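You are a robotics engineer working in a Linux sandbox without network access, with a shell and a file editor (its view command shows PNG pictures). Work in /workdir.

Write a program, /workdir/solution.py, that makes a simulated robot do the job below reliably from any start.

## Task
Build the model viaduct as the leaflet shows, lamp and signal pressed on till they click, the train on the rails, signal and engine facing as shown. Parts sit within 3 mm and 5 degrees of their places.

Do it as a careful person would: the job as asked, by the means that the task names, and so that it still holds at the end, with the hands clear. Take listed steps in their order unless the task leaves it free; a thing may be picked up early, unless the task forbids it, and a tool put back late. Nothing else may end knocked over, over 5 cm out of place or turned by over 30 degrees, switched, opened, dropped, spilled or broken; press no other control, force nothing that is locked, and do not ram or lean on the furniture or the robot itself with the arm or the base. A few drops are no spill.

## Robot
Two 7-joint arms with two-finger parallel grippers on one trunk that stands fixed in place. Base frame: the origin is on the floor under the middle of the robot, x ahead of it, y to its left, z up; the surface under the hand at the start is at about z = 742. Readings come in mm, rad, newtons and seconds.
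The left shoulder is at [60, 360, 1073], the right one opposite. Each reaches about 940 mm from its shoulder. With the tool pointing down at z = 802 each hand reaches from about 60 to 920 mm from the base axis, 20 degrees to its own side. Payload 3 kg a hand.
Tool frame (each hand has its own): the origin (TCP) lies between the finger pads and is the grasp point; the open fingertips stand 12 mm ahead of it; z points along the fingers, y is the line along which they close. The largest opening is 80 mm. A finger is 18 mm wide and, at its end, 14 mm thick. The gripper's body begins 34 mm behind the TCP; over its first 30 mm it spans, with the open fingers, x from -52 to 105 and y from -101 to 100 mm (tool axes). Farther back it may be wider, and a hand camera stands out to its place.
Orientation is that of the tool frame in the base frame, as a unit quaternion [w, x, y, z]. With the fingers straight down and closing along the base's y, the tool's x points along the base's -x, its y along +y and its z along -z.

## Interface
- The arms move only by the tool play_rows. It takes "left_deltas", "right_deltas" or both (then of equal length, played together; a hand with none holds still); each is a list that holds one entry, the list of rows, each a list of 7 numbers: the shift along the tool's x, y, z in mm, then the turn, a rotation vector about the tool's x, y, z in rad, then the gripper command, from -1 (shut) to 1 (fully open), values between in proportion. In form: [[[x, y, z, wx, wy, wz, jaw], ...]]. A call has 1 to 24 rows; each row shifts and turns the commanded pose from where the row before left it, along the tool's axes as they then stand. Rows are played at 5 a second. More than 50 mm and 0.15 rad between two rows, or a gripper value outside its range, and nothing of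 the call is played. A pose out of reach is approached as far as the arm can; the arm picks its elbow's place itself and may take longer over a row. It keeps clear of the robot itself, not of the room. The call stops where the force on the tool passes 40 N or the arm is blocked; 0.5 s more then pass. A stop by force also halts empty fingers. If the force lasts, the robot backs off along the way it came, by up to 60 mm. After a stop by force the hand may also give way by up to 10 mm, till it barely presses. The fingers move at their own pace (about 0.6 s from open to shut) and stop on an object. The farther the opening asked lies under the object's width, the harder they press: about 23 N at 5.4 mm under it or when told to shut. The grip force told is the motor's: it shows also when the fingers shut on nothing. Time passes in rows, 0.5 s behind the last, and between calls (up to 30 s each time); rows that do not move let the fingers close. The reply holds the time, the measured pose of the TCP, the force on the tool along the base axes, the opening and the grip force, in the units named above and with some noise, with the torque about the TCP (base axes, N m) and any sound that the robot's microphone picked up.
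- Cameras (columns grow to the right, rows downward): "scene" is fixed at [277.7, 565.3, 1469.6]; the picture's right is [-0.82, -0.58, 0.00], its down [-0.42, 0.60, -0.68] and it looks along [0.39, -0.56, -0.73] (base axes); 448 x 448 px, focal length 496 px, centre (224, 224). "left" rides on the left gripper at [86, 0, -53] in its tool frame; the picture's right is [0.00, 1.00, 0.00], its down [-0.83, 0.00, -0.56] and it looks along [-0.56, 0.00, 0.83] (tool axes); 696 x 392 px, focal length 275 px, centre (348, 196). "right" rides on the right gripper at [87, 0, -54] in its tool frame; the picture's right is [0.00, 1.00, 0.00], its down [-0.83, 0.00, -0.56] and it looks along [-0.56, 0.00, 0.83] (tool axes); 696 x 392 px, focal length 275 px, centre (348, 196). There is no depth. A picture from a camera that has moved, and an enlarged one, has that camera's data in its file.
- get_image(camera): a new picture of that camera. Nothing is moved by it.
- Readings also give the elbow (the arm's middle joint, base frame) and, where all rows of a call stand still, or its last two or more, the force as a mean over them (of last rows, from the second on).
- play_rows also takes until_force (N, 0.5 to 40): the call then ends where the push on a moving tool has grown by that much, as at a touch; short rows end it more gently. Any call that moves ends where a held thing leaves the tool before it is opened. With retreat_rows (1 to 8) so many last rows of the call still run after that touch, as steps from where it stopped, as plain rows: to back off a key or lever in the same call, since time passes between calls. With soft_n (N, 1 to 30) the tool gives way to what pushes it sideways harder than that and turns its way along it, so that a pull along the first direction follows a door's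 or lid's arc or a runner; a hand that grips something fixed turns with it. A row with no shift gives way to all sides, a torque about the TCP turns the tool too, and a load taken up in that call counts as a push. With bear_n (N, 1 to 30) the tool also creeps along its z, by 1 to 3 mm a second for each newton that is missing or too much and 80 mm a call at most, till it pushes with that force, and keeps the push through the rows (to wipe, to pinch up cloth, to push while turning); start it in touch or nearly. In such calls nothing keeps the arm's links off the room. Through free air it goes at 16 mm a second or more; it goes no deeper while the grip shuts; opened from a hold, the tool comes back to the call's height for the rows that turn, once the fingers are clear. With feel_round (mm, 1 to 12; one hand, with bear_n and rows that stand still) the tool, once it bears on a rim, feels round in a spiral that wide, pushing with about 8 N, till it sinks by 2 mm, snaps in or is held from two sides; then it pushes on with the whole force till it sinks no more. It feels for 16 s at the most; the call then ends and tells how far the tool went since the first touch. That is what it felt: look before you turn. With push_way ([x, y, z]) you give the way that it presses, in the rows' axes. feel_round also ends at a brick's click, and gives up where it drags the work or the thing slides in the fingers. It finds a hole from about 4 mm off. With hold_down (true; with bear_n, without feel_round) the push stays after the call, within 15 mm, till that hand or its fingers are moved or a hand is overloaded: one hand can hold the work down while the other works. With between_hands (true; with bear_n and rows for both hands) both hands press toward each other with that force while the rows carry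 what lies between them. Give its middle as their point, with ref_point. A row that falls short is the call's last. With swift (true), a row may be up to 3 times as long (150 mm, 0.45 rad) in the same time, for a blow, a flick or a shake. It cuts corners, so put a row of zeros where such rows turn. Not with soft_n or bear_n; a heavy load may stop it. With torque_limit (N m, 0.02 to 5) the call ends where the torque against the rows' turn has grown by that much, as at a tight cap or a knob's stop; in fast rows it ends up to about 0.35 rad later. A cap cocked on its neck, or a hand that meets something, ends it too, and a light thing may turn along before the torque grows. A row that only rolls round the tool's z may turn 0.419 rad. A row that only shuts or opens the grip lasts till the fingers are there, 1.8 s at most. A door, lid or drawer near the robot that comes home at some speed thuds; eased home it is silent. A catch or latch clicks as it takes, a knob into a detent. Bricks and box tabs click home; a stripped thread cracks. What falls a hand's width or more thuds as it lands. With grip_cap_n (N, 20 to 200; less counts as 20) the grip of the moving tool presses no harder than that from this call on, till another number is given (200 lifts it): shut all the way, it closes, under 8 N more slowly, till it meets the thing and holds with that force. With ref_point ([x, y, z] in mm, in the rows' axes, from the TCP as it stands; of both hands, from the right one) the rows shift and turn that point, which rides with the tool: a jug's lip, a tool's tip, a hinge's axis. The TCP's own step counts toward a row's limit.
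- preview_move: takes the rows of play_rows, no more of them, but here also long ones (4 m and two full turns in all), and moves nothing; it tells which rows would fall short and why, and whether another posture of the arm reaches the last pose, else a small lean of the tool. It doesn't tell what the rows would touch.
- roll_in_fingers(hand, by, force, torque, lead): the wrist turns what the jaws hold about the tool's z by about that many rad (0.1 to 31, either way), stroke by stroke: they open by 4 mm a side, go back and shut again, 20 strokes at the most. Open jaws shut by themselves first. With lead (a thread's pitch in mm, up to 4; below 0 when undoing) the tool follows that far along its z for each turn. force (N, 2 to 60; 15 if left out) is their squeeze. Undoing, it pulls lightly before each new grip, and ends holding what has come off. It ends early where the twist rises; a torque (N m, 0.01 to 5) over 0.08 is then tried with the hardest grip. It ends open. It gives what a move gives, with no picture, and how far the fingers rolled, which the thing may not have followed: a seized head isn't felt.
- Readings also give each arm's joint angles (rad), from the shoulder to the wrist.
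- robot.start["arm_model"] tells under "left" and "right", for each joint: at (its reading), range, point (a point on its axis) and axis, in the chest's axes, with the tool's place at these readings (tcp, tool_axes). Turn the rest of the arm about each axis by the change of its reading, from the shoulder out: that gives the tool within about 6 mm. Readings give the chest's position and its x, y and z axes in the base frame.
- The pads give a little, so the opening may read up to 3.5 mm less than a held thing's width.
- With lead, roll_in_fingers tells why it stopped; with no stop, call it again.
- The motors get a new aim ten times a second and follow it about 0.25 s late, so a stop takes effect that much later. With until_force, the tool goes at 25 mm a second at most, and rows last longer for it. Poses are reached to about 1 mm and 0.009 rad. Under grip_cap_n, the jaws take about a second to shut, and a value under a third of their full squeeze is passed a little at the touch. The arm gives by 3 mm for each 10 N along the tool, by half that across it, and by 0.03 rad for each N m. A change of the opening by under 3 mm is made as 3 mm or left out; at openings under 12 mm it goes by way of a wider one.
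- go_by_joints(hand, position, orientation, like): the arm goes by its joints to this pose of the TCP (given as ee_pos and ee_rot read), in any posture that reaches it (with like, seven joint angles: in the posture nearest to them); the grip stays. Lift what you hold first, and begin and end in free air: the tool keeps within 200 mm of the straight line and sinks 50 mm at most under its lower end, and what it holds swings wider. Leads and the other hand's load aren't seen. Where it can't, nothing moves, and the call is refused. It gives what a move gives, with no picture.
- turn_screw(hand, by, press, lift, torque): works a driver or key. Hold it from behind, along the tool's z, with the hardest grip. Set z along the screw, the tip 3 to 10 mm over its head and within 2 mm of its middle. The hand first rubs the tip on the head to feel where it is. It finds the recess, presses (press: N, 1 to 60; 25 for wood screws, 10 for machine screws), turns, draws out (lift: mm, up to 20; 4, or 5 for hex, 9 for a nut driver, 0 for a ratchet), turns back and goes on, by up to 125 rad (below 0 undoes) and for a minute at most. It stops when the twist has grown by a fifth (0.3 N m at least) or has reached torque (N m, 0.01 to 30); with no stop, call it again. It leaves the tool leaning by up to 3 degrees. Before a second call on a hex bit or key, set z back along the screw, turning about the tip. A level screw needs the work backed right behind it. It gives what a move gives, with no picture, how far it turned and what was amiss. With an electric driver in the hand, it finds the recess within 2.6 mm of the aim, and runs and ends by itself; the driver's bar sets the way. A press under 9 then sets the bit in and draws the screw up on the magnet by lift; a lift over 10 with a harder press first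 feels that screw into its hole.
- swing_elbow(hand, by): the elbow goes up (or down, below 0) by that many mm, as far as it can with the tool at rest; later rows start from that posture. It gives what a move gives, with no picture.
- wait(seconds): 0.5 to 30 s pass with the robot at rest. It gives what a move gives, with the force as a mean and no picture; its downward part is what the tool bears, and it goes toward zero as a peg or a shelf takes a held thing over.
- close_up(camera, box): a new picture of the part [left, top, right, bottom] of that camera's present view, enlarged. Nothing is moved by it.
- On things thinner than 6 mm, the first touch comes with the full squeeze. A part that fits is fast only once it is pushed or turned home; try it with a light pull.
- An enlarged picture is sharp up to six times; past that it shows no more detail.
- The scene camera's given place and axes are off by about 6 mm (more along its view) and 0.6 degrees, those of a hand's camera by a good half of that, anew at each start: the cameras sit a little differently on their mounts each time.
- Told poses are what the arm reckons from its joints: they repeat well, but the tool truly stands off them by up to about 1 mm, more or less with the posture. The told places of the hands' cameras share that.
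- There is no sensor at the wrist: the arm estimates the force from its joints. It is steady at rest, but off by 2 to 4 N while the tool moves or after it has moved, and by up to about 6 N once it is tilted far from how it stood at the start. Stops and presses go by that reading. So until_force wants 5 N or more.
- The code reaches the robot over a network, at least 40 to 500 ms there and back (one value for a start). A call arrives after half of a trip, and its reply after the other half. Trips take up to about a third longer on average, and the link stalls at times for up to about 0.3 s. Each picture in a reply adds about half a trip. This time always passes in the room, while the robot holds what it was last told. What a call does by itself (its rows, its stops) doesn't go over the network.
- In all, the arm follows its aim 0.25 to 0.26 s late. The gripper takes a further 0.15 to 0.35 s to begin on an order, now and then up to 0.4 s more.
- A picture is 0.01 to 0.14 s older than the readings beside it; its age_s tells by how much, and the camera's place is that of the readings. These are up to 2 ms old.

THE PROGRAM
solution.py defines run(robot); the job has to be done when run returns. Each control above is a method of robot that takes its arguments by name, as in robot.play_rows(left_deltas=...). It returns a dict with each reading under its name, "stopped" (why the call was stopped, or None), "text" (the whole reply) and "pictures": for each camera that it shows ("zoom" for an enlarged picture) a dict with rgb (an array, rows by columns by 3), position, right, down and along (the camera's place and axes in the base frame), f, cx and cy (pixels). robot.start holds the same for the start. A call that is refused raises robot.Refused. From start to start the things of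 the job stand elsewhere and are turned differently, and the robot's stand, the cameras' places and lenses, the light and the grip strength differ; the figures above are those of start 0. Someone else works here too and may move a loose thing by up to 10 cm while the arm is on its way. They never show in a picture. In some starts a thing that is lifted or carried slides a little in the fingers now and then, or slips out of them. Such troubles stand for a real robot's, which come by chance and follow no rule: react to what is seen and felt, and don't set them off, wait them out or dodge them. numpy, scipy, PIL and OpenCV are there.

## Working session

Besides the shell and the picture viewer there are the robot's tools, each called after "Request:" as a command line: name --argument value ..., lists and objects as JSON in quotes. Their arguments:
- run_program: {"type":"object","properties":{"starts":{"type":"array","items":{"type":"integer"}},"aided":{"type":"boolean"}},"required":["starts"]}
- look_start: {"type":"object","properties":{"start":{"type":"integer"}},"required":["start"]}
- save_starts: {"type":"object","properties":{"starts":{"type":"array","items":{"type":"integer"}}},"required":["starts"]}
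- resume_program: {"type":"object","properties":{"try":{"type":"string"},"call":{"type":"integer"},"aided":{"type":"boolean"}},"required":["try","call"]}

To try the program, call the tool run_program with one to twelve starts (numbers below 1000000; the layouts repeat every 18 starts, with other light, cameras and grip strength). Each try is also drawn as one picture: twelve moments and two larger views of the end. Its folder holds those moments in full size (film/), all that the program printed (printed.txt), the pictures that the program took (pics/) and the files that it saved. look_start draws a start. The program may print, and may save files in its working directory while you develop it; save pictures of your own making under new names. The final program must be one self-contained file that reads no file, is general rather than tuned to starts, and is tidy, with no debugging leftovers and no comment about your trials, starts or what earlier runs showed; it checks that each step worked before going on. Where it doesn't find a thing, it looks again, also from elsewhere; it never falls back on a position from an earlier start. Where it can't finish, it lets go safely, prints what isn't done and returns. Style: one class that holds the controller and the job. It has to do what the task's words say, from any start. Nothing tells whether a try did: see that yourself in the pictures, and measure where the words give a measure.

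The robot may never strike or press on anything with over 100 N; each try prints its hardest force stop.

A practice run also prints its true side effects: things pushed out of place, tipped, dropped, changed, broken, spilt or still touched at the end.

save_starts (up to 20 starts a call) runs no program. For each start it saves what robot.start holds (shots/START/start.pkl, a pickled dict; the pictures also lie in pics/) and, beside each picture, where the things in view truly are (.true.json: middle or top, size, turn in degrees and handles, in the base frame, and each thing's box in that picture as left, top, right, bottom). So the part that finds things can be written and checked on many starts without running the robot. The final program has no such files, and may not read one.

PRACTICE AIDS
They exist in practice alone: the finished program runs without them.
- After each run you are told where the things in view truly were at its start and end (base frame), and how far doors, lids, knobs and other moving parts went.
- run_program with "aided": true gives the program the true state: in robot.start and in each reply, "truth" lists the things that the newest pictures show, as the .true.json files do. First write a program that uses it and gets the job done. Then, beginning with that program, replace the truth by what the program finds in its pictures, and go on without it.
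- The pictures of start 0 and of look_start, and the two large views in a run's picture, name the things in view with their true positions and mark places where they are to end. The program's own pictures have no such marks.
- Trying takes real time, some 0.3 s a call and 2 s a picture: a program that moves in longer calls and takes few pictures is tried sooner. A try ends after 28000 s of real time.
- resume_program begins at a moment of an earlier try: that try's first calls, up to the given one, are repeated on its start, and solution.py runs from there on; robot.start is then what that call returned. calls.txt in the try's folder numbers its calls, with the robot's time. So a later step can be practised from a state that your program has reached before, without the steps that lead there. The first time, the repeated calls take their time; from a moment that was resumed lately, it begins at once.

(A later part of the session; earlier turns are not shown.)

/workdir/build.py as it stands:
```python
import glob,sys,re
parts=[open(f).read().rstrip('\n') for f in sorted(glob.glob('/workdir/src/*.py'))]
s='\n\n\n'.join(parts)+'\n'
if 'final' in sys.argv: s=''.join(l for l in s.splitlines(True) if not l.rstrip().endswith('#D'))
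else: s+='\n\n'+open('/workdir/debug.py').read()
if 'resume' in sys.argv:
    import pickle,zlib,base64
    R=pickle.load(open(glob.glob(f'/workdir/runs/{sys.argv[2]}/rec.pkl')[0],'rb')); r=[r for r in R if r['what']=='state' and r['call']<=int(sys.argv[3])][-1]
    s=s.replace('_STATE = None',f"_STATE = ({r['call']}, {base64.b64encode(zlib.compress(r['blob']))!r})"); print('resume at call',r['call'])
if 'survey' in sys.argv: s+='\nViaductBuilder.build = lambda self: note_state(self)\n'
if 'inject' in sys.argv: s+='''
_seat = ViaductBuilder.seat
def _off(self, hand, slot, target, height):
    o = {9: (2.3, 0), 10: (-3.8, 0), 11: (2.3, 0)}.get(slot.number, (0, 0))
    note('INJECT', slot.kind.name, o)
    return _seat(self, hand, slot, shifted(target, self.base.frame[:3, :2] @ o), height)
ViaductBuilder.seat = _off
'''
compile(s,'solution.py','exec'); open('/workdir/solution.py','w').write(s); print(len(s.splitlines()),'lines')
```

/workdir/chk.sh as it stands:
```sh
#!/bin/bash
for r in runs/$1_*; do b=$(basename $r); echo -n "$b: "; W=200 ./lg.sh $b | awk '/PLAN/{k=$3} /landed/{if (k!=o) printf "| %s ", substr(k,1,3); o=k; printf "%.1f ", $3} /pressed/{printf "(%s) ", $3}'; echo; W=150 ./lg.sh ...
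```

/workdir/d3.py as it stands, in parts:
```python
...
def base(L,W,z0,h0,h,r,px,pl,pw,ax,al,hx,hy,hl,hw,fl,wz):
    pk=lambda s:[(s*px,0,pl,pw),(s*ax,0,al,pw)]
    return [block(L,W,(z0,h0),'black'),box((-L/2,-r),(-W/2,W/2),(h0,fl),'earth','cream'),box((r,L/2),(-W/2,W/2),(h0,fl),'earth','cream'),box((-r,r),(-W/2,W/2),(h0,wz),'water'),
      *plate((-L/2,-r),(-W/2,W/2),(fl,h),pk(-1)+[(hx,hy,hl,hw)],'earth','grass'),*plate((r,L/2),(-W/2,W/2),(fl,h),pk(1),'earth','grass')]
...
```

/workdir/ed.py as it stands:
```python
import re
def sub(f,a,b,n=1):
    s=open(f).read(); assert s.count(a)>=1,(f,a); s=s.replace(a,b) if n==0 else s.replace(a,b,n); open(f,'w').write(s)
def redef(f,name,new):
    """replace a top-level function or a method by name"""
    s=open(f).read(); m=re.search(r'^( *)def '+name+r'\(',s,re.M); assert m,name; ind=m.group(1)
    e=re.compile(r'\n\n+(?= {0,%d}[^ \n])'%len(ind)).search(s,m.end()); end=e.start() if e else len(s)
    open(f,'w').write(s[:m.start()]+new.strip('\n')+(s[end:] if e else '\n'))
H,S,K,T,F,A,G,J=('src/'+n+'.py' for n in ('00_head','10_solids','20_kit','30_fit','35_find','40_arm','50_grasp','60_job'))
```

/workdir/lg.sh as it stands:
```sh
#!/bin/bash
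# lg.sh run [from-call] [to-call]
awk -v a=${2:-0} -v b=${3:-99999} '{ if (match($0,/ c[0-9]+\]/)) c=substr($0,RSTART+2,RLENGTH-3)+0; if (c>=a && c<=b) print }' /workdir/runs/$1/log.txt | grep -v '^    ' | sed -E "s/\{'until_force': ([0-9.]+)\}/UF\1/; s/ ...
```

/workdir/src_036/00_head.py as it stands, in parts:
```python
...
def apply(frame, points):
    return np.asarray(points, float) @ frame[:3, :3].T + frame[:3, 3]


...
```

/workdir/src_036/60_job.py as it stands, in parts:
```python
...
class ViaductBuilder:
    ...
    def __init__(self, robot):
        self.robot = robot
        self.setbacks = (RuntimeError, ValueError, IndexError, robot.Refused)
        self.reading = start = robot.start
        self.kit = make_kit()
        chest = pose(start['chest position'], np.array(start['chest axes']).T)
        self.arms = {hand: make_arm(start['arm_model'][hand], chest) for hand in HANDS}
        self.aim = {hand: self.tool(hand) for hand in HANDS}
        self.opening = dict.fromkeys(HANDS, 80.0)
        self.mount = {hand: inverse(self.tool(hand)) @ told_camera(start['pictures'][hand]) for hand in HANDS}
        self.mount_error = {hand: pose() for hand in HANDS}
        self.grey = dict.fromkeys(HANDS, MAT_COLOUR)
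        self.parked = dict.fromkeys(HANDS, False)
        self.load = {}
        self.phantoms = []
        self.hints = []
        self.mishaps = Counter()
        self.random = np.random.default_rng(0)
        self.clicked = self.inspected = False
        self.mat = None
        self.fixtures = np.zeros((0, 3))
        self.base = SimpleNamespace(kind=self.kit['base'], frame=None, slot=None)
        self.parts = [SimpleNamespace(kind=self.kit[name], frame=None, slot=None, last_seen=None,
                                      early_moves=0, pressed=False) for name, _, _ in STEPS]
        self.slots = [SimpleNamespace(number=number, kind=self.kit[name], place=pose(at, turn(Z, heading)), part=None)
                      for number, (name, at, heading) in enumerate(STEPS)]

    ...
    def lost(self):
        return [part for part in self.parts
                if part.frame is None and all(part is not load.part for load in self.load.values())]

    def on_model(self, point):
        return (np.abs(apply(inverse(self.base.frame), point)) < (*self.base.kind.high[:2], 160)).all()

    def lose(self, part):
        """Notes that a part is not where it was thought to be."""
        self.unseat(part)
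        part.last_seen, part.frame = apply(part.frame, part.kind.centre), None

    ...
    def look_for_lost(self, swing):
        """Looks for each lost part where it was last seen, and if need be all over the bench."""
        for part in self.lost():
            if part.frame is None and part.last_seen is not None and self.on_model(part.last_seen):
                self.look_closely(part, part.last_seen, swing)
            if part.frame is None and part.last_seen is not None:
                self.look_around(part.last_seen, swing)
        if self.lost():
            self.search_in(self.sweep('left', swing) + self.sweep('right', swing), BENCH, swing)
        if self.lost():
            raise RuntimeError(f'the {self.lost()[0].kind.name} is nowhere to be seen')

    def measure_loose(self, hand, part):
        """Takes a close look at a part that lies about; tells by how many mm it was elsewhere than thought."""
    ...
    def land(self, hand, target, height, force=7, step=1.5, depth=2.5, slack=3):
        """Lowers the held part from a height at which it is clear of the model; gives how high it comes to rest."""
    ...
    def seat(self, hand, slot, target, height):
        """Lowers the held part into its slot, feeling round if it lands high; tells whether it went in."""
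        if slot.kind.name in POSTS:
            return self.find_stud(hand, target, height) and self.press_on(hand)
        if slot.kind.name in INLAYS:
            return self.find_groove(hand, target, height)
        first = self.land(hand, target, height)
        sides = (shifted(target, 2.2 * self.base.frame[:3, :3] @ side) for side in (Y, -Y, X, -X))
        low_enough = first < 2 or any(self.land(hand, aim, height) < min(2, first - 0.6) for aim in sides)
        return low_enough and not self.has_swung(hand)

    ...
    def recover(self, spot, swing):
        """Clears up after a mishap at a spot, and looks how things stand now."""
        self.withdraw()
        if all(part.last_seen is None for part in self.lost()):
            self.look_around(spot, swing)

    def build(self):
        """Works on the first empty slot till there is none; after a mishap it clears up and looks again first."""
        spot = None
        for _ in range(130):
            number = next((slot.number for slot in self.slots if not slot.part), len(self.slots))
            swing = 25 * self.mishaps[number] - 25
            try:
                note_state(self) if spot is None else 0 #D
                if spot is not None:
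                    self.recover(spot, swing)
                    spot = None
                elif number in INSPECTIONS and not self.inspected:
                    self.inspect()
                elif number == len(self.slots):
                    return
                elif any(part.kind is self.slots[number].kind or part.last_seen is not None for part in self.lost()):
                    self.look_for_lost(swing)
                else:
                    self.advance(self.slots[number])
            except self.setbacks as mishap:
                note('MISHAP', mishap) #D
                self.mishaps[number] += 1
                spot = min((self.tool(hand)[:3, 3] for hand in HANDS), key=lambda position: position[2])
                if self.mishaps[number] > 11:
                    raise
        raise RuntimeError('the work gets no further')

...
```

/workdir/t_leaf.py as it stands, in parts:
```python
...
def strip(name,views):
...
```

Request:
run_program --starts '[64,67,69,70,71,72,73]'

```text
start 64: the program ran to its end; ended at 1169 s after 505 calls; force stops 0; side effects: none; picture: runs/037_start64/film.png
truly, at the start (base frame, mm): scenic river base middle [787.0, -58.0, 750.0], turned 83.0 degrees; tall brick abutment middle [913.0, 294.0, 788.0], turned -153.0 degrees; brick pier middle [842.0, 252.0, 771.0], turned 14.0 degrees; long brick parapet middle [673.0, -385.0, 751.0], turned 93.0 degrees; tall brick abutment middle [789.0, 137.0, 789.0], turned 111.0 degrees; brick pier middle [753.0, 207.0, 771.0], turned -23.0 degrees; long brick parapet middle [700.0, -330.0, 751.0], turned -90.0 degrees; brick arch middle [560.0, 204.0, 761.0], turned 179.0 degrees; brick arch middle [705.0, 138.0, 762.0], turned -166.0 degrees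; brick arch middle [741.0, 281.0, 762.0], turned 159.0 degrees; viaduct deck middle [632.0, -50.0, 753.0], turned -85.0 degrees; railway track middle [617.0, -327.0, 748.0], turned -87.0 degrees; model steam engine middle [829.0, -344.0, 762.0], turned 115.0 degrees; model coal wagon middle [760.0, -324.0, 756.0], turned 123.0 degrees; model lineside hut middle [659.0, 230.0, 757.0], turned 93.0 degrees; model lamp post middle [796.0, -260.0, 748.0], turned 90.0 degrees
truly, at the end (base frame, mm): scenic river base middle [787.0, -58.0, 750.0], turned 83.0 degrees; tall brick abutment middle [774.0, -163.0, 799.0], turned -97.0 degrees; brick pier middle [791.0, -23.0, 781.0], turned 83.0 degrees; long brick parapet middle [807.0, -59.0, 860.0], turned 83.0 degrees; tall brick abutment middle [799.0, 47.0, 799.0], turned 83.0 degrees; brick pier middle [783.0, -93.0, 781.0], turned -97.0 degrees; long brick parapet middle [764.0, -54.0, 860.0], turned -97.0 degrees; brick arch middle [778.0, -127.0, 826.0], turned -97.0 degrees; brick arch middle [795.0, 12.0, 826.0], turned -97.0 degrees; brick arch middle [787.0, -58.0, 826.0], turned -97.0 degrees; viaduct deck middle [786.0, -57.0, 852.0], turned 83.0 degrees; railway track middle [786.0, -57.0, 858.0], turned -97.0 degrees; model steam engine middle [790.0, -22.0, 881.0], turned 84.0 degrees; model coal wagon middle [782.0, -94.0, 875.0], turned 83.0 degrees; model lineside hut middle [823.0, -133.0, 767.0], turned -97.0 degrees; model lamp post middle [752.0, -156.0, 881.0], turned -97.0 degrees

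start 67: the program ran to its end; ended at 1399 s after 646 calls; force stops 0; side effects: none; picture: runs/037_start67/film.png
truly, at the start (base frame, mm): scenic river base middle [642.0, 31.0, 750.0], turned -93.0 degrees; tall brick abutment middle [777.0, 396.0, 789.0], turned 108.0 degrees; brick pier middle [637.0, 399.0, 771.0], turned 79.0 degrees; long brick parapet middle [558.0, -230.0, 751.0], turned -89.0 degrees; tall brick abutment middle [769.0, 334.0, 789.0], turned 7.0 degrees; brick pier middle [719.0, 241.0, 771.0], turned -4.0 degrees; long brick parapet middle [657.0, -277.0, 751.0], turned -73.0 degrees; brick arch middle [517.0, 348.0, 762.0], turned -99.0 degrees; brick arch middle [593.0, 224.0, 762.0], turned 30.0 degrees; brick arch middle [622.0, 322.0, 762.0], turned -128.0 degrees; viaduct deck middle [520.0, 25.0, 753.0], turned -90.0 degrees; railway track middle [515.0, -216.0, 748.0], turned -90.0 degrees; model steam engine middle [752.0, 63.0, 762.0], turned 4.0 degrees; model coal wagon middle [804.0, -316.0, 755.0], turned 115.0 degrees; model lineside hut middle [691.0, 295.0, 757.0], turned 103.0 degrees; model lamp post middle [673.0, -149.0, 748.0], turned 133.0 degrees
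truly, at the end (base frame, mm): scenic river base middle [642.0, 31.0, 750.0], turned -93.0 degrees; tall brick abutment middle [648.0, 137.0, 799.0], turned 87.0 degrees; brick pier middle [644.0, 66.0, 781.0], turned 87.0 degrees; long brick parapet middle [620.0, 32.0, 860.0], turned 88.0 degrees; tall brick abutment middle [637.0, -74.0, 799.0], turned -93.0 degrees; brick pier middle [640.0, -4.0, 781.0], turned 87.0 degrees; long brick parapet middle [663.0, 30.0, 860.0], turned -92.0 degrees; brick arch middle [639.0, -39.0, 826.0], turned 87.0 degrees; brick arch middle [642.0, 32.0, 826.0], turned -93.0 degrees; brick arch middle [646.0, 101.0, 826.0], turned 87.0 degrees; viaduct deck middle [642.0, 32.0, 852.0], turned -93.0 degrees; railway track middle [642.0, 31.0, 858.0], turned -93.0 degrees; model steam engine middle [641.0, -3.0, 881.0], turned -92.0 degrees; model coal wagon middle [644.0, 68.0, 875.0], turned -92.0 degrees; model lineside hut middle [602.0, 104.0, 767.0], turned -93.0 degrees; model railway signal middle [659.0, -68.0, 882.0], turned -93.0 degrees

start 69: the program ran to its end; ended at 1174 s after 542 calls; force stops 0; side effects: none; picture: runs/037_start69/film.png
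truly, at the start (base frame, mm): scenic river base middle [693.0, -65.0, 750.0], turned -90.0 degrees; tall brick abutment middle [766.0, 249.0, 789.0], turned -46.0 degrees; brick pier middle [603.0, 250.0, 771.0], turned -146.0 degrees; long brick parapet middle [619.0, -302.0, 751.0], turned -88.0 degrees; tall brick abutment middle [504.0, 273.0, 788.0], turned 13.0 degrees; brick pier middle [636.0, 150.0, 771.0], turned 160.0 degrees; long brick parapet middle [650.0, -330.0, 751.0], turned -90.0 degrees; brick arch middle [708.0, 120.0, 762.0], turned 176.0 degrees; brick arch middle [566.0, 137.0, 762.0], turned -98.0 degrees; brick arch middle [685.0, 233.0, 762.0], turned -99.0 degrees; viaduct deck middle [540.0, -42.0, 753.0], turned -109.0 degrees; railway track middle [550.0, -331.0, 748.0], turned -105.0 degrees; model steam engine middle [808.0, -354.0, 762.0], turned 58.0 degrees; model coal wagon middle [732.0, -293.0, 756.0], turned -26.0 degrees; model lineside hut middle [795.0, -3.0, 757.0], turned 177.0 degrees; model lamp post middle [702.0, -354.0, 748.0], turned 83.0 degrees
truly, at the end (base frame, mm): scenic river base middle [693.0, -65.0, 750.0], turned -90.0 degrees; tall brick abutment middle [693.0, 41.0, 799.0], turned 90.0 degrees; brick pier middle [693.0, -100.0, 781.0], turned 90.0 degrees; long brick parapet middle [714.0, -65.0, 860.0], turned -90.0 degrees; tall brick abutment middle [693.0, -171.0, 799.0], turned -90.0 degrees; brick pier middle [693.0, -30.0, 781.0], turned -90.0 degrees; long brick parapet middle [671.0, -65.0, 860.0], turned 90.0 degrees; brick arch middle [694.0, -65.0, 826.0], turned 90.0 degrees; brick arch middle [693.0, 5.0, 826.0], turned -90.0 degrees; brick arch middle [693.0, -135.0, 826.0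], turned 90.0 degrees; viaduct deck middle [692.0, -65.0, 852.0], turned -90.0 degrees; railway track middle [692.0, -65.0, 858.0], turned -90.0 degrees; model steam engine middle [692.0, -100.0, 881.0], turned -89.0 degrees; model coal wagon middle [692.0, -30.0, 875.0], turned -89.0 degrees; model lineside hut middle [649.0, 5.0, 767.0], turned -90.0 degrees; model lamp post middle [713.0, 38.0, 881.0], turned 90.0 degrees

start 70: the program ran to its end; ended at 1190 s after 543 calls; force stops 0; side effects: none; picture: runs/037_start70/film.png
truly, at the start (base frame, mm): scenic river base middle [628.0, -70.0, 750.0], turned -92.0 degrees; tall brick abutment middle [746.0, 246.0, 789.0], turned 117.0 degrees; brick pier middle [681.0, 148.0, 771.0], turned 162.0 degrees; long brick parapet middle [558.0, -337.0, 751.0], turned -83.0 degrees; tall brick abutment middle [611.0, 112.0, 789.0], turned 19.0 degrees; brick pier middle [604.0, 277.0, 771.0], turned -77.0 degrees; long brick parapet middle [689.0, -268.0, 751.0], turned -179.0 degrees; brick arch middle [497.0, 292.0, 762.0], turned 21.0 degrees; brick arch middle [479.0, 140.0, 761.0], turned 6.0 degrees; brick arch middle [603.0, 196.0, 762.0], turned -117.0 degrees; viaduct deck middle [513.0, -65.0, 753.0], turned -90.0 degrees; railway track middle [503.0, -325.0, 748.0], turned -91.0 degrees; model steam engine middle [742.0, -114.0, 762.0], turned -58.0 degrees; model coal wagon middle [703.0, -401.0, 756.0], turned 107.0 degrees; model lineside hut middle [745.0, 182.0, 757.0], turned -104.0 degrees; model lamp post middle [747.0, -41.0, 748.0], turned 75.0 degrees
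truly, at the end (base frame, mm): scenic river base middle [628.0, -70.0, 750.0], turned -92.0 degrees; tall brick abutment middle [631.0, 36.0, 799.0], turned 88.0 degrees; brick pier middle [627.0, -104.0, 781.0], turned 88.0 degrees; long brick parapet middle [650.0, -69.0, 860.0], turned -92.0 degrees; tall brick abutment middle [625.0, -175.0, 799.0], turned -92.0 degrees; brick pier middle [629.0, -34.0, 781.0], turned -92.0 degrees; long brick parapet middle [607.0, -68.0, 860.0], turned -92.0 degrees; brick arch middle [626.0, -139.0, 826.0], turned -92.0 degrees; brick arch middle [628.0, -69.0, 826.0], turned -92.0 degrees; brick arch middle [630.0, 1.0, 826.0], turned -92.0 degrees; viaduct deck middle [628.0, -69.0, 852.0], turned -92.0 degrees; railway track middle [629.0, -68.0, 858.0], turned -92.0 degrees; model steam engine middle [628.0, -103.0, 881.0], turned -92.0 degrees; model coal wagon middle [630.0, -33.0, 875.0], turned -91.0 degrees; model lineside hut middle [586.0, 2.0, 767.0], turned -92.0 degrees; model lamp post middle [653.0, 34.0, 881.0], turned 178.0 degrees

start 71: the program ran to its end; ended at 1055 s after 499 calls; force stops 0; side effects: none; picture: runs/037_start71/film.png
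truly, at the start (base frame, mm): scenic river base middle [661.0, -132.0, 750.0], turned -94.0 degrees; tall brick abutment middle [741.0, 163.0, 789.0], turned 97.0 degrees; brick pier middle [809.0, 182.0, 771.0], turned -178.0 degrees; long brick parapet middle [557.0, -388.0, 751.0], turned -93.0 degrees; tall brick abutment middle [648.0, 216.0, 789.0], turned -91.0 degrees; brick pier middle [507.0, 169.0, 771.0], turned 24.0 degrees; long brick parapet middle [775.0, -286.0, 751.0], turned 91.0 degrees; brick arch middle [487.0, 70.0, 762.0], turned 158.0 degrees; brick arch middle [657.0, 70.0, 762.0], turned 54.0 degrees; brick arch middle [579.0, 162.0, 762.0], turned -82.0 degrees; viaduct deck middle [472.0, -133.0, 752.0], turned 111.0 degrees; railway track middle [507.0, -376.0, 748.0], turned -91.0 degrees; model steam engine middle [677.0, -334.0, 762.0], turned -14.0 degrees; model coal wagon middle [607.0, -440.0, 756.0], turned -10.0 degrees; model lineside hut middle [581.0, 87.0, 757.0], turned -102.0 degrees; model lamp post middle [760.0, -447.0, 748.0], turned -7.0 degrees
truly, at the end (base frame, mm): scenic river base middle [661.0, -132.0, 750.0], turned -94.0 degrees; tall brick abutment middle [669.0, -26.0, 799.0], turned 86.0 degrees; brick pier middle [659.0, -167.0, 781.0], turned 85.0 degrees; long brick parapet middle [682.0, -135.0, 860.0], turned 85.0 degrees; tall brick abutment middle [653.0, -238.0, 799.0], turned -94.0 degrees; brick pier middle [664.0, -97.0, 781.0], turned -94.0 degrees; long brick parapet middle [640.0, -131.0, 860.0], turned 85.0 degrees; brick arch middle [667.0, -63.0, 826.0], turned 86.0 degrees; brick arch middle [655.0, -202.0, 826.0], turned 85.0 degrees; brick arch middle [661.0, -133.0, 826.0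], turned -95.0 degrees; viaduct deck middle [661.0, -133.0, 852.0], turned -95.0 degrees; railway track middle [661.0, -133.0, 858.0], turned 85.0 degrees; model steam engine middle [658.0, -168.0, 881.0], turned -95.0 degrees; model coal wagon middle [665.0, -98.0, 875.0], turned -95.0 degrees; model lineside hut middle [623.0, -59.0, 767.0], turned 86.0 degrees; model lamp post middle [692.0, -32.0, 881.0], turned 85.0 degrees

start 72: the program ran to its end; ended at 1211 s after 575 calls; force stops 0; side effects: none; picture: runs/037_start72/film.png
truly, at the start (base frame, mm): scenic river base middle [643.0, -15.0, 750.0], turned -90.0 degrees; tall brick abutment middle [797.0, 299.0, 789.0], turned 100.0 degrees; brick pier middle [609.0, 278.0, 771.0], turned -57.0 degrees; long brick parapet middle [586.0, -254.0, 751.0], turned -73.0 degrees; tall brick abutment middle [744.0, 169.0, 789.0], turned 107.0 degrees; brick pier middle [754.0, 53.0, 771.0], turned -85.0 degrees; long brick parapet middle [750.0, -282.0, 751.0], turned -3.0 degrees; brick arch middle [463.0, 289.0, 762.0], turned 89.0 degrees; brick arch middle [462.0, 199.0, 761.0], turned 165.0 degrees; brick arch middle [663.0, 199.0, 762.0], turned 60.0 degrees; viaduct deck middle [528.0, -16.0, 753.0], turned -95.0 degrees; railway track middle [486.0, -277.0, 748.0], turned -108.0 degrees; model steam engine middle [751.0, -131.0, 762.0], turned -152.0 degrees; model coal wagon middle [741.0, -65.0, 756.0], turned -110.0 degrees; model lineside hut middle [585.0, 182.0, 757.0], turned 4.0 degrees; model lamp post middle [708.0, -238.0, 748.0], turned 172.0 degrees
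truly, at the end (base frame, mm): scenic river base middle [643.0, -15.0, 750.0], turned -90.0 degrees; tall brick abutment middle [643.0, 91.0, 799.0], turned 90.0 degrees; brick pier middle [643.0, 19.0, 781.0], turned -90.0 degrees; long brick parapet middle [621.0, -16.0, 860.0], turned -90.0 degrees; tall brick abutment middle [643.0, -121.0, 799.0], turned -90.0 degrees; brick pier middle [643.0, -50.0, 781.0], turned 90.0 degrees; long brick parapet middle [665.0, -16.0, 860.0], turned -90.0 degrees; brick arch middle [644.0, -16.0, 826.0], turned 90.0 degrees; brick arch middle [643.0, 54.0, 826.0], turned -90.0 degrees; brick arch middle [644.0, -86.0, 826.0], turned 90.0 degrees; viaduct deck middle [643.0, -16.0, 852.0], turned -90.0 degrees; railway track middle [643.0, -16.0, 858.0], turned -90.0 degrees; model steam engine middle [643.0, -51.0, 881.0], turned -90.0 degrees; model coal wagon middle [642.0, 20.0, 875.0], turned -90.0 degrees; model lineside hut middle [599.0, 54.0, 767.0], turned 90.0 degrees; model lamp post middle [664.0, 87.0, 881.0], turned 90.0 degrees

start 73: the program ran to its end; ended at 1174 s after 542 calls; force stops 0; side effects: none; picture: runs/037_start73/film.png
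truly, at the start (base frame, mm): scenic river base middle [620.0, -82.0, 750.0], turned -86.0 degrees; tall brick abutment middle [733.0, 180.0, 789.0], turned -156.0 degrees; brick pier middle [729.0, 275.0, 771.0], turned 61.0 degrees; long brick parapet middle [565.0, -341.0, 751.0], turned -89.0 degrees; tall brick abutment middle [659.0, 207.0, 789.0], turned -148.0 degrees; brick pier middle [624.0, 104.0, 771.0], turned 24.0 degrees; long brick parapet middle [629.0, -335.0, 751.0], turned -85.0 degrees; brick arch middle [473.0, 259.0, 761.0], turned -29.0 degrees; brick arch middle [488.0, 166.0, 762.0], turned 42.0 degrees; brick arch middle [587.0, 210.0, 762.0], turned -86.0 degrees; viaduct deck middle [463.0, -63.0, 752.0], turned -68.0 degrees; railway track middle [514.0, -323.0, 748.0], turned -85.0 degrees; model steam engine middle [710.0, -389.0, 762.0], turned -139.0 degrees; model coal wagon middle [688.0, -317.0, 756.0], turned -170.0 degrees; model lineside hut middle [734.0, 35.0, 757.0], turned -25.0 degrees; model lamp post middle [781.0, -419.0, 748.0], turned -71.0 degrees
truly, at the end (base frame, mm): scenic river base middle [620.0, -82.0, 750.0], turned -86.0 degrees; tall brick abutment middle [614.0, 24.0, 799.0], turned 93.0 degrees; brick pier middle [618.0, -47.0, 781.0], turned -87.0 degrees; long brick parapet middle [599.0, -84.0, 860.0], turned 93.0 degrees; tall brick abutment middle [627.0, -188.0, 799.0], turned -86.0 degrees; brick pier middle [622.0, -117.0, 781.0], turned 93.0 degrees; long brick parapet middle [642.0, -81.0, 860.0], turned 93.0 degrees; brick arch middle [620.0, -82.0, 826.0], turned 93.0 degrees; brick arch middle [616.0, -12.0, 826.0], turned 93.0 degrees; brick arch middle [625.0, -152.0, 826.0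], turned -87.0 degrees; viaduct deck middle [620.0, -83.0, 852.0], turned -87.0 degrees; railway track middle [620.0, -82.0, 858.0], turned -87.0 degrees; model steam engine middle [623.0, -118.0, 881.0], turned -86.0 degrees; model coal wagon middle [618.0, -46.0, 875.0], turned 94.0 degrees; model lineside hut middle [572.0, -15.0, 767.0], turned 94.0 degrees; model lamp post middle [635.0, 21.0, 881.0], turned 94.0 degrees
```

```bash
cd /workdir && ./chk.sh 037; for r in runs/037_*; do b=$(basename $r); echo -n "$b: "; W=200 ./lg.sh $b | awk '/landed/{l=1;next} l&&/ load /{printf "%s %s (%s) | ", substr($4,1,3), $5, $(NF-1); l=0} /PLAN/{l=0}'; echo; done; for r in runs/037_*; do W=200 ./lg.sh $(basename $r) | grep "built.*signal\|built.*lamp" | tail -2; done
```

```text
037_start64: | abu 0.6 -0.4 | pie 0.2 0.4 | hut 0.7 | arc 1.0 0.5 0.7 | dec -0.9 | tra -0.0 1.6 0.1 | par 1.0 3.5 0.7 -0.1 -0.1 2.3 2.4 -0.3 | lam 1.9 (True) | sig 0.8 (True) | wag -0.4 | eng 0.1 
037_start67: | abu 0.0 0.5 | pie -0.7 0.2 | hut 0.7 | arc 0.0 -0.1 0.1 | dec -0.5 | tra -1.1 1.5 -1.3 | par -0.2 2.5 -0.2 -0.3 2.2 -0.3 | lam -0.4 (True) | sig 4.0 (True) | wag 0.6 | eng -1.8 
[c156] MISHAP the hut slipped out of the fingers
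[c174] closely hut [690.8 295.1 757.7] 4 [0.0, 0.65] <690.0,294.8,743.0 yaw102.7 tilt2.5>
[c356] MISHAP the fingers met something on their way to the parapet
[c414] MISHAP the lamp slipped out of the fingers
[c436] closely lamp [342.6 8.5 747.8] 4 [0.0, 0.76] <354.3,-12.7,748.1 yaw-88.6 tilt93.2>
[c495] MISHAP the signal has swung round in the fingers
[c522] closely signal [505. 268.9 770. ] 4 [0.0, 0.68] <506.6,272.2,743.8 yaw60.2 tilt0.5>
[c561] MISHAP the wagon is not where it was
[c589] closely wagon [ 803. -316. 755.] 4 [0.0, 0.67] <802.7,-315.0,741.0 yaw114.6 tilt4.3>
037_start69: | abu 0.8 2.3 2.5 7.6 8.5 8.3 1.6 | pie 0.7 0.1 | hut 1.3 | arc 1.3 0.1 0.4 | dec -0.1 | tra -0.2 2.4 -0.5 | par -3.7 -1.2 -3.8 -0.2 1.9 -0.4 | lam 1.0 (True) | sig 2.2 (True) | wag 0.5 | eng 0.4 
037_start70: | abu 0.2 1.0 | pie 0.7 0.7 | hut -0.0 | arc 0.0 -0.3 0.0 | dec -1.3 | tra -0.5 1.9 -0.7 | par -0.6 1.3 -0.6 0.0 1.5 0.3 1.9 0.4 | lam -0.2 (True) | sig 0.4 (True) | wag 0.9 | eng -0.1 
[c71] MISHAP the fingers missed the lamp
037_start71: | abu 0.4 -0.1 | pie 0.8 0.3 | hut 0.2 | arc 0.4 -0.1 -0.5 | dec -0.1 | tra -0.1 2.5 -0.3 | par 1.0 3.6 1.1 -0.3 4.4 -0.2 4.4 4.6 -1.3 3.3 -1.2 | lam 1.1 (True) | sig 1.5 (True) | wag 0.8 | eng -0.6 
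037_start72: | abu 0.3 -0.5 | pie -0.6 0.3 | hut -0.1 | arc -1.2 -0.1 0.5 | dec 0.4 | tra -0.1 1.4 -0.1 | par -0.8 1.6 -1.0 -0.5 2.2 -0.5 | lam 0.2 (True) | sig 1.3 (True) | wag 0.2 | eng 0.2 
[c57] MISHAP the deck slipped out of the fingers
[c78] MISHAP the abutment slipped out of the fingers
[c88] closely abutment [642.9 90.9 823.3] 4 [0.0, 0.0, 0.74] <643.1,80.0,765.3 yaw92.5 tilt69.1>
[c152] MISHAP the pier slipped out of the fingers
037_start73: | abu 0.2 0.3 | pie -0.4 0.3 | hut 0.4 | arc 0.4 -0.2 0.1 | dec -0.6 | tra 0.3 2.8 0.5 | par 0.4 0.3 2.8 2.7 0.5 2.0 3.0 2.1 3.2 1.8 | lam 1.7 (True) | sig 1.7 (True) | wag 0.5 | eng 0.1 
[c224] MISHAP the arch slipped out of the fingers
[c541] closely wagon [618.9 -45.7 876. ] 4 [0.0, 0.57, 0.48] <618.8,-45.6,862.8 yaw-86.3 tilt0.2>
037_start64: abu 0.88 (0.2) | abu 0.81 (-1.) | pie 0.93 (0.1) | pie 0.98 (0.) | hut 0.79 (0.) | arc 0.79 (0.) | arc 0.84 (-0.) | arc 0.93 (0.) | dec 0.96 (0.) | wag 0.69 (0.5) | eng 0.72 (-0.1) | 
037_start67: abu 0.73 (-0.) | abu 0.78 (-0.) | pie 0.88 (0.) | pie 0.76 (-0.) | hut 0.86 (-0.6) | arc 0.59 (0.2) | arc 0.72 (-0.) | arc 0.59 (-0.) | dec 1.00 (0.) | wag 0.69 (-0.) | eng 0.66 (0.1) | 
037_start69: abu 0.71 (-0.) | abu 0.58 (-0.) | abu 0.70 (-0.1) | pie 0.74 (-0.) | pie 0.64 (-0.) | hut 0.85 (0.) | arc 0.77 (0.) | arc 0.79 (0.) | arc 0.79 (0.) | dec 0.99 (-0.) | wag 0.76 (-0.) | eng 0.63 (-0.1) | 
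037_start70: abu 0.60 (-0.9) | abu 0.68 (0.4) | pie 0.82 (-0.1) | pie 0.94 (0.) | hut 0.84 (-0.9) | arc 0.83 (-0.) | arc 0.71 (-0.) | arc 0.68 (-0.1) | dec 0.89 (0.) | wag 0.72 (-0.) | eng 0.62 (-0.) | 
037_start71: abu 0.73 (-0.3) | abu 0.78 (0.7) | pie 0.75 (0.) | pie 0.94 (0.) | hut 0.86 (-0.) | arc 0.85 (-0.1) | arc 0.70 (-0.1) | arc 0.77 (-0.1) | dec 1.00 (-0.) | par 1.03 (0.) | wag 0.70 (-0.) | eng 0.66 (0.1) | 
037_start72: abu 0.95 (-0.) | abu 0.86 (-0.7) | pie 0.86 (-0.) | pie 0.80 (0.) | hut 0.91 (-0.) | arc 0.77 (-0.1) | arc 0.80 (0.) | arc 0.63 (0.5) | dec 0.99 (0.) | wag 0.78 (-0.2) | eng 0.56 (-0.1) | 
037_start73: abu 0.82 (-0.) | abu 0.80 (0.) | pie 0.81 (0.) | pie 0.87 (0.) | hut 0.86 (-0.3) | arc 0.75 (-0.) | arc 0.79 (0.) | arc 0.73 (-0.) | dec 0.96 (0.) | wag 0.72 (-0.1) | eng 0.60 (0.) | 
[c462] built v99 lamp 0.77 <752.7,-155.2,857.8 yaw83.4 tilt0.5> d [0.1 0.3 0.3] [ 0.5 -0. 0.3]
[c504] built v111 lamp 0.80 <752.8,-155.5,857.1 yaw78.1 tilt0.3> d [-0.1 0.8 0.6] [ 0.3 0. -5. ]
[c638] built v159 lamp 0.88 <667.5,133.4,856.7 yaw-96.6 tilt0.3> d [-0.5 -0.2 0.8] [ 0.4 -0.3 -3.8]
[c645] built v162 signal 0.85 <658.0,-72.1,857.4 yaw-93.2 tilt0.1> d [ 0.5 -0.7 -0.4] [ 0.6 -0.1 -0.4]
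[c536] built v119 lamp 0.91 <714.6,37.7,856.1 yaw-90.2 tilt0.2> d [ 0.4 -0.1 -0.2] [ 0. 0.3 -0.4]
[c541] built v122 signal 0.81 <714.2,-169.7,856.8 yaw-90.1 tilt0.3> d [ 0.7 -0.4 -0.1] [ 0.3 0.5 -0.1]
[c537] built v120 lamp 0.75 <653.1,34.3,856.9 yaw-96.1 tilt0.5> d [-0.2 -0. 0.5] [ 0.5 -0.7 -4.3]
[c542] built v123 signal 0.85 <646.6,-172.1,857.2 yaw-91.6 tilt0.3> d [ 0. -0.4 -0.2] [ 0.8 -0.3 0.3]
[c493] built v112 lamp 0.91 <692.5,-33.2,856.0 yaw-92.2 tilt0.2> d [ 0.3 0. -0.3] [-0.3 -0.4 2.9]
[c498] built v115 signal 0.88 <673.9,-239.1,857.3 yaw-95.2 tilt0.1> d [-0.3 -0.2 0.8] [-0. 0.1 -0.3]
[c569] built v132 lamp 0.92 <663.8,86.4,856.8 yaw-92.6 tilt0.1> d [ 0.1 0.1 -0.4] [-0.4 0. -2.9]
[c574] built v135 signal 0.76 <664.2,-120.5,857.4 yaw-90.1 tilt0.3> d [ 0.3 -0.6 0.5] [ 0. 0.2 -0.1]
[c527] built v119 lamp 0.89 <635.2,21.7,856.6 yaw-88.5 tilt0.2> d [-0.2 -0.1 0.1] [-0.1 -0.2 -2. ]
[c532] built v122 signal 0.78 <648.8,-183.1,856.8 yaw-85.2 tilt0.5> d [-0.4 -0.3 -0.1] [0.2 0.4 1.1]
```

```bash
cd /workdir && export OMP_NUM_THREADS=1 OPENBLAS_NUM_THREADS=1 && cat > e81.py <<'E'
from ed import *
sub(J,'''        first = self.land(hand, target, height)
''','''        limit = 3.2 if slot.place[2, 3] < self.base.kind.high[2] else 2
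        first = self.land(hand, target, height)
''')
sub(J,"low_enough = first < 2 or any(self.land(hand, aim, height) < min(2, first - 0.6) for aim in sides)","low_enough = first < limit or any(self.land(hand, aim, height) < min(limit, first - 0.6) for aim in sides)")
sub(J,"early_moves=0, pressed=False)","vain_searches=0, early_moves=0, pressed=False)")
sub(J,'''    def on_model(self, point):''','''    def missed(self):
        """The lost parts that are searched for at once; the search for the others waits till they are needed."""
        return [part for part in self.lost() if part.last_seen is not None and part.vain_searches < 3]

    def on_model(self, point):''')
sub(J,"part.last_seen, part.frame = apply(part.frame, part.kind.centre), None","part.last_seen, part.frame, part.vain_searches = apply(part.frame, part.kind.centre), None, 0")
sub(J,'''BENCH, swing)
        if self.lost():
''','''BENCH, swing)
        for part in self.lost():
            part.vain_searches += 1
        if self.lost():
''')
sub(J,"if all(part.last_seen is None for part in self.lost()):","if not self.missed():")
sub(J,"elif any(part.kind is self.slots[number].kind or part.last_seen is not None for part in self.lost()):","elif self.missed() or any(part.kind is self.slots[number].kind for part in self.lost()):")
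E
python e81.py && python reflow.py; python build.py final && python lint.py | grep -v "unused local" | head; python build.py
cat > judge.py <<'E'
"""judge.py < pasted 'truly, at the end' lines: errors of each listed part against its place on the base"""
import re,sys,numpy as np
P={'tall brick abutment':[((-106,0,49),180),((106,0,49),0)],'brick pier':[((-35,0,31),None),((35,0,31),None)],'model lineside hut':[((-70,-44,17),None)],
'brick arch':[((x,0,76),None) for x in(-70,0,70)],'viaduct deck':[((0,0,102),0)],'railway track':[((0,0,108),None)],'long brick parapet':[((0,y,110),None) for y in(-21.5,21.5)],
'model lamp post':[((-103,21.5,131),'any')],'model railway signal':[((99,21.5,132),0)],'model coal wagon':[((-36,0,125),None)],'model steam engine':[((36,0,131),0)]}
for l in sys.stdin:
    T=[(n.strip(),np.array(eval(p)),float(a)) for n,p,a in re.findall(r'([a-z ]+) middle (\[[^\]]+\]), turned (-?[\d.]+)',l)]
    if not T: continue
    _,b,ba=[t for t in T if 'base' in t[0]][0]; c,s=np.cos(np.radians(ba)),np.sin(np.radians(ba)); R=np.array([[c,s,0],[-s,c,0],[0,0,1]]); out=[]
    for n,p,a in T:
        if n not in P: continue
        q=R@(p-b); e,h=min(((np.linalg.norm(q-at),h) for at,h in P[n]),key=lambda x:x[0])
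        da=0 if h=='any' else (a-ba+90)%180-90 if h is None else (a-ba-h+180)%360-180
        out.append((e,da,n.split()[-1]))
    print(len(out),'worst mm %.1f %s'%(max(out)[0],max(out)[2]),'worst deg %.0f'%max(abs(o[1]) for o in out))
E
ls runs/037_start64; tail -3 runs/037_start64/calls.txt
```

```text
2575 lines
unused globals {'run'}
unused methods {'run', '__init__'} unknown attrs set()
2662 lines
calls.txt
film
film.png
log.txt
pics
printed.txt
rec.pkl
solution.py
503 1163.4 s play_rows
504 1163.6 s close_up
505 1169.2 s play_rows
```

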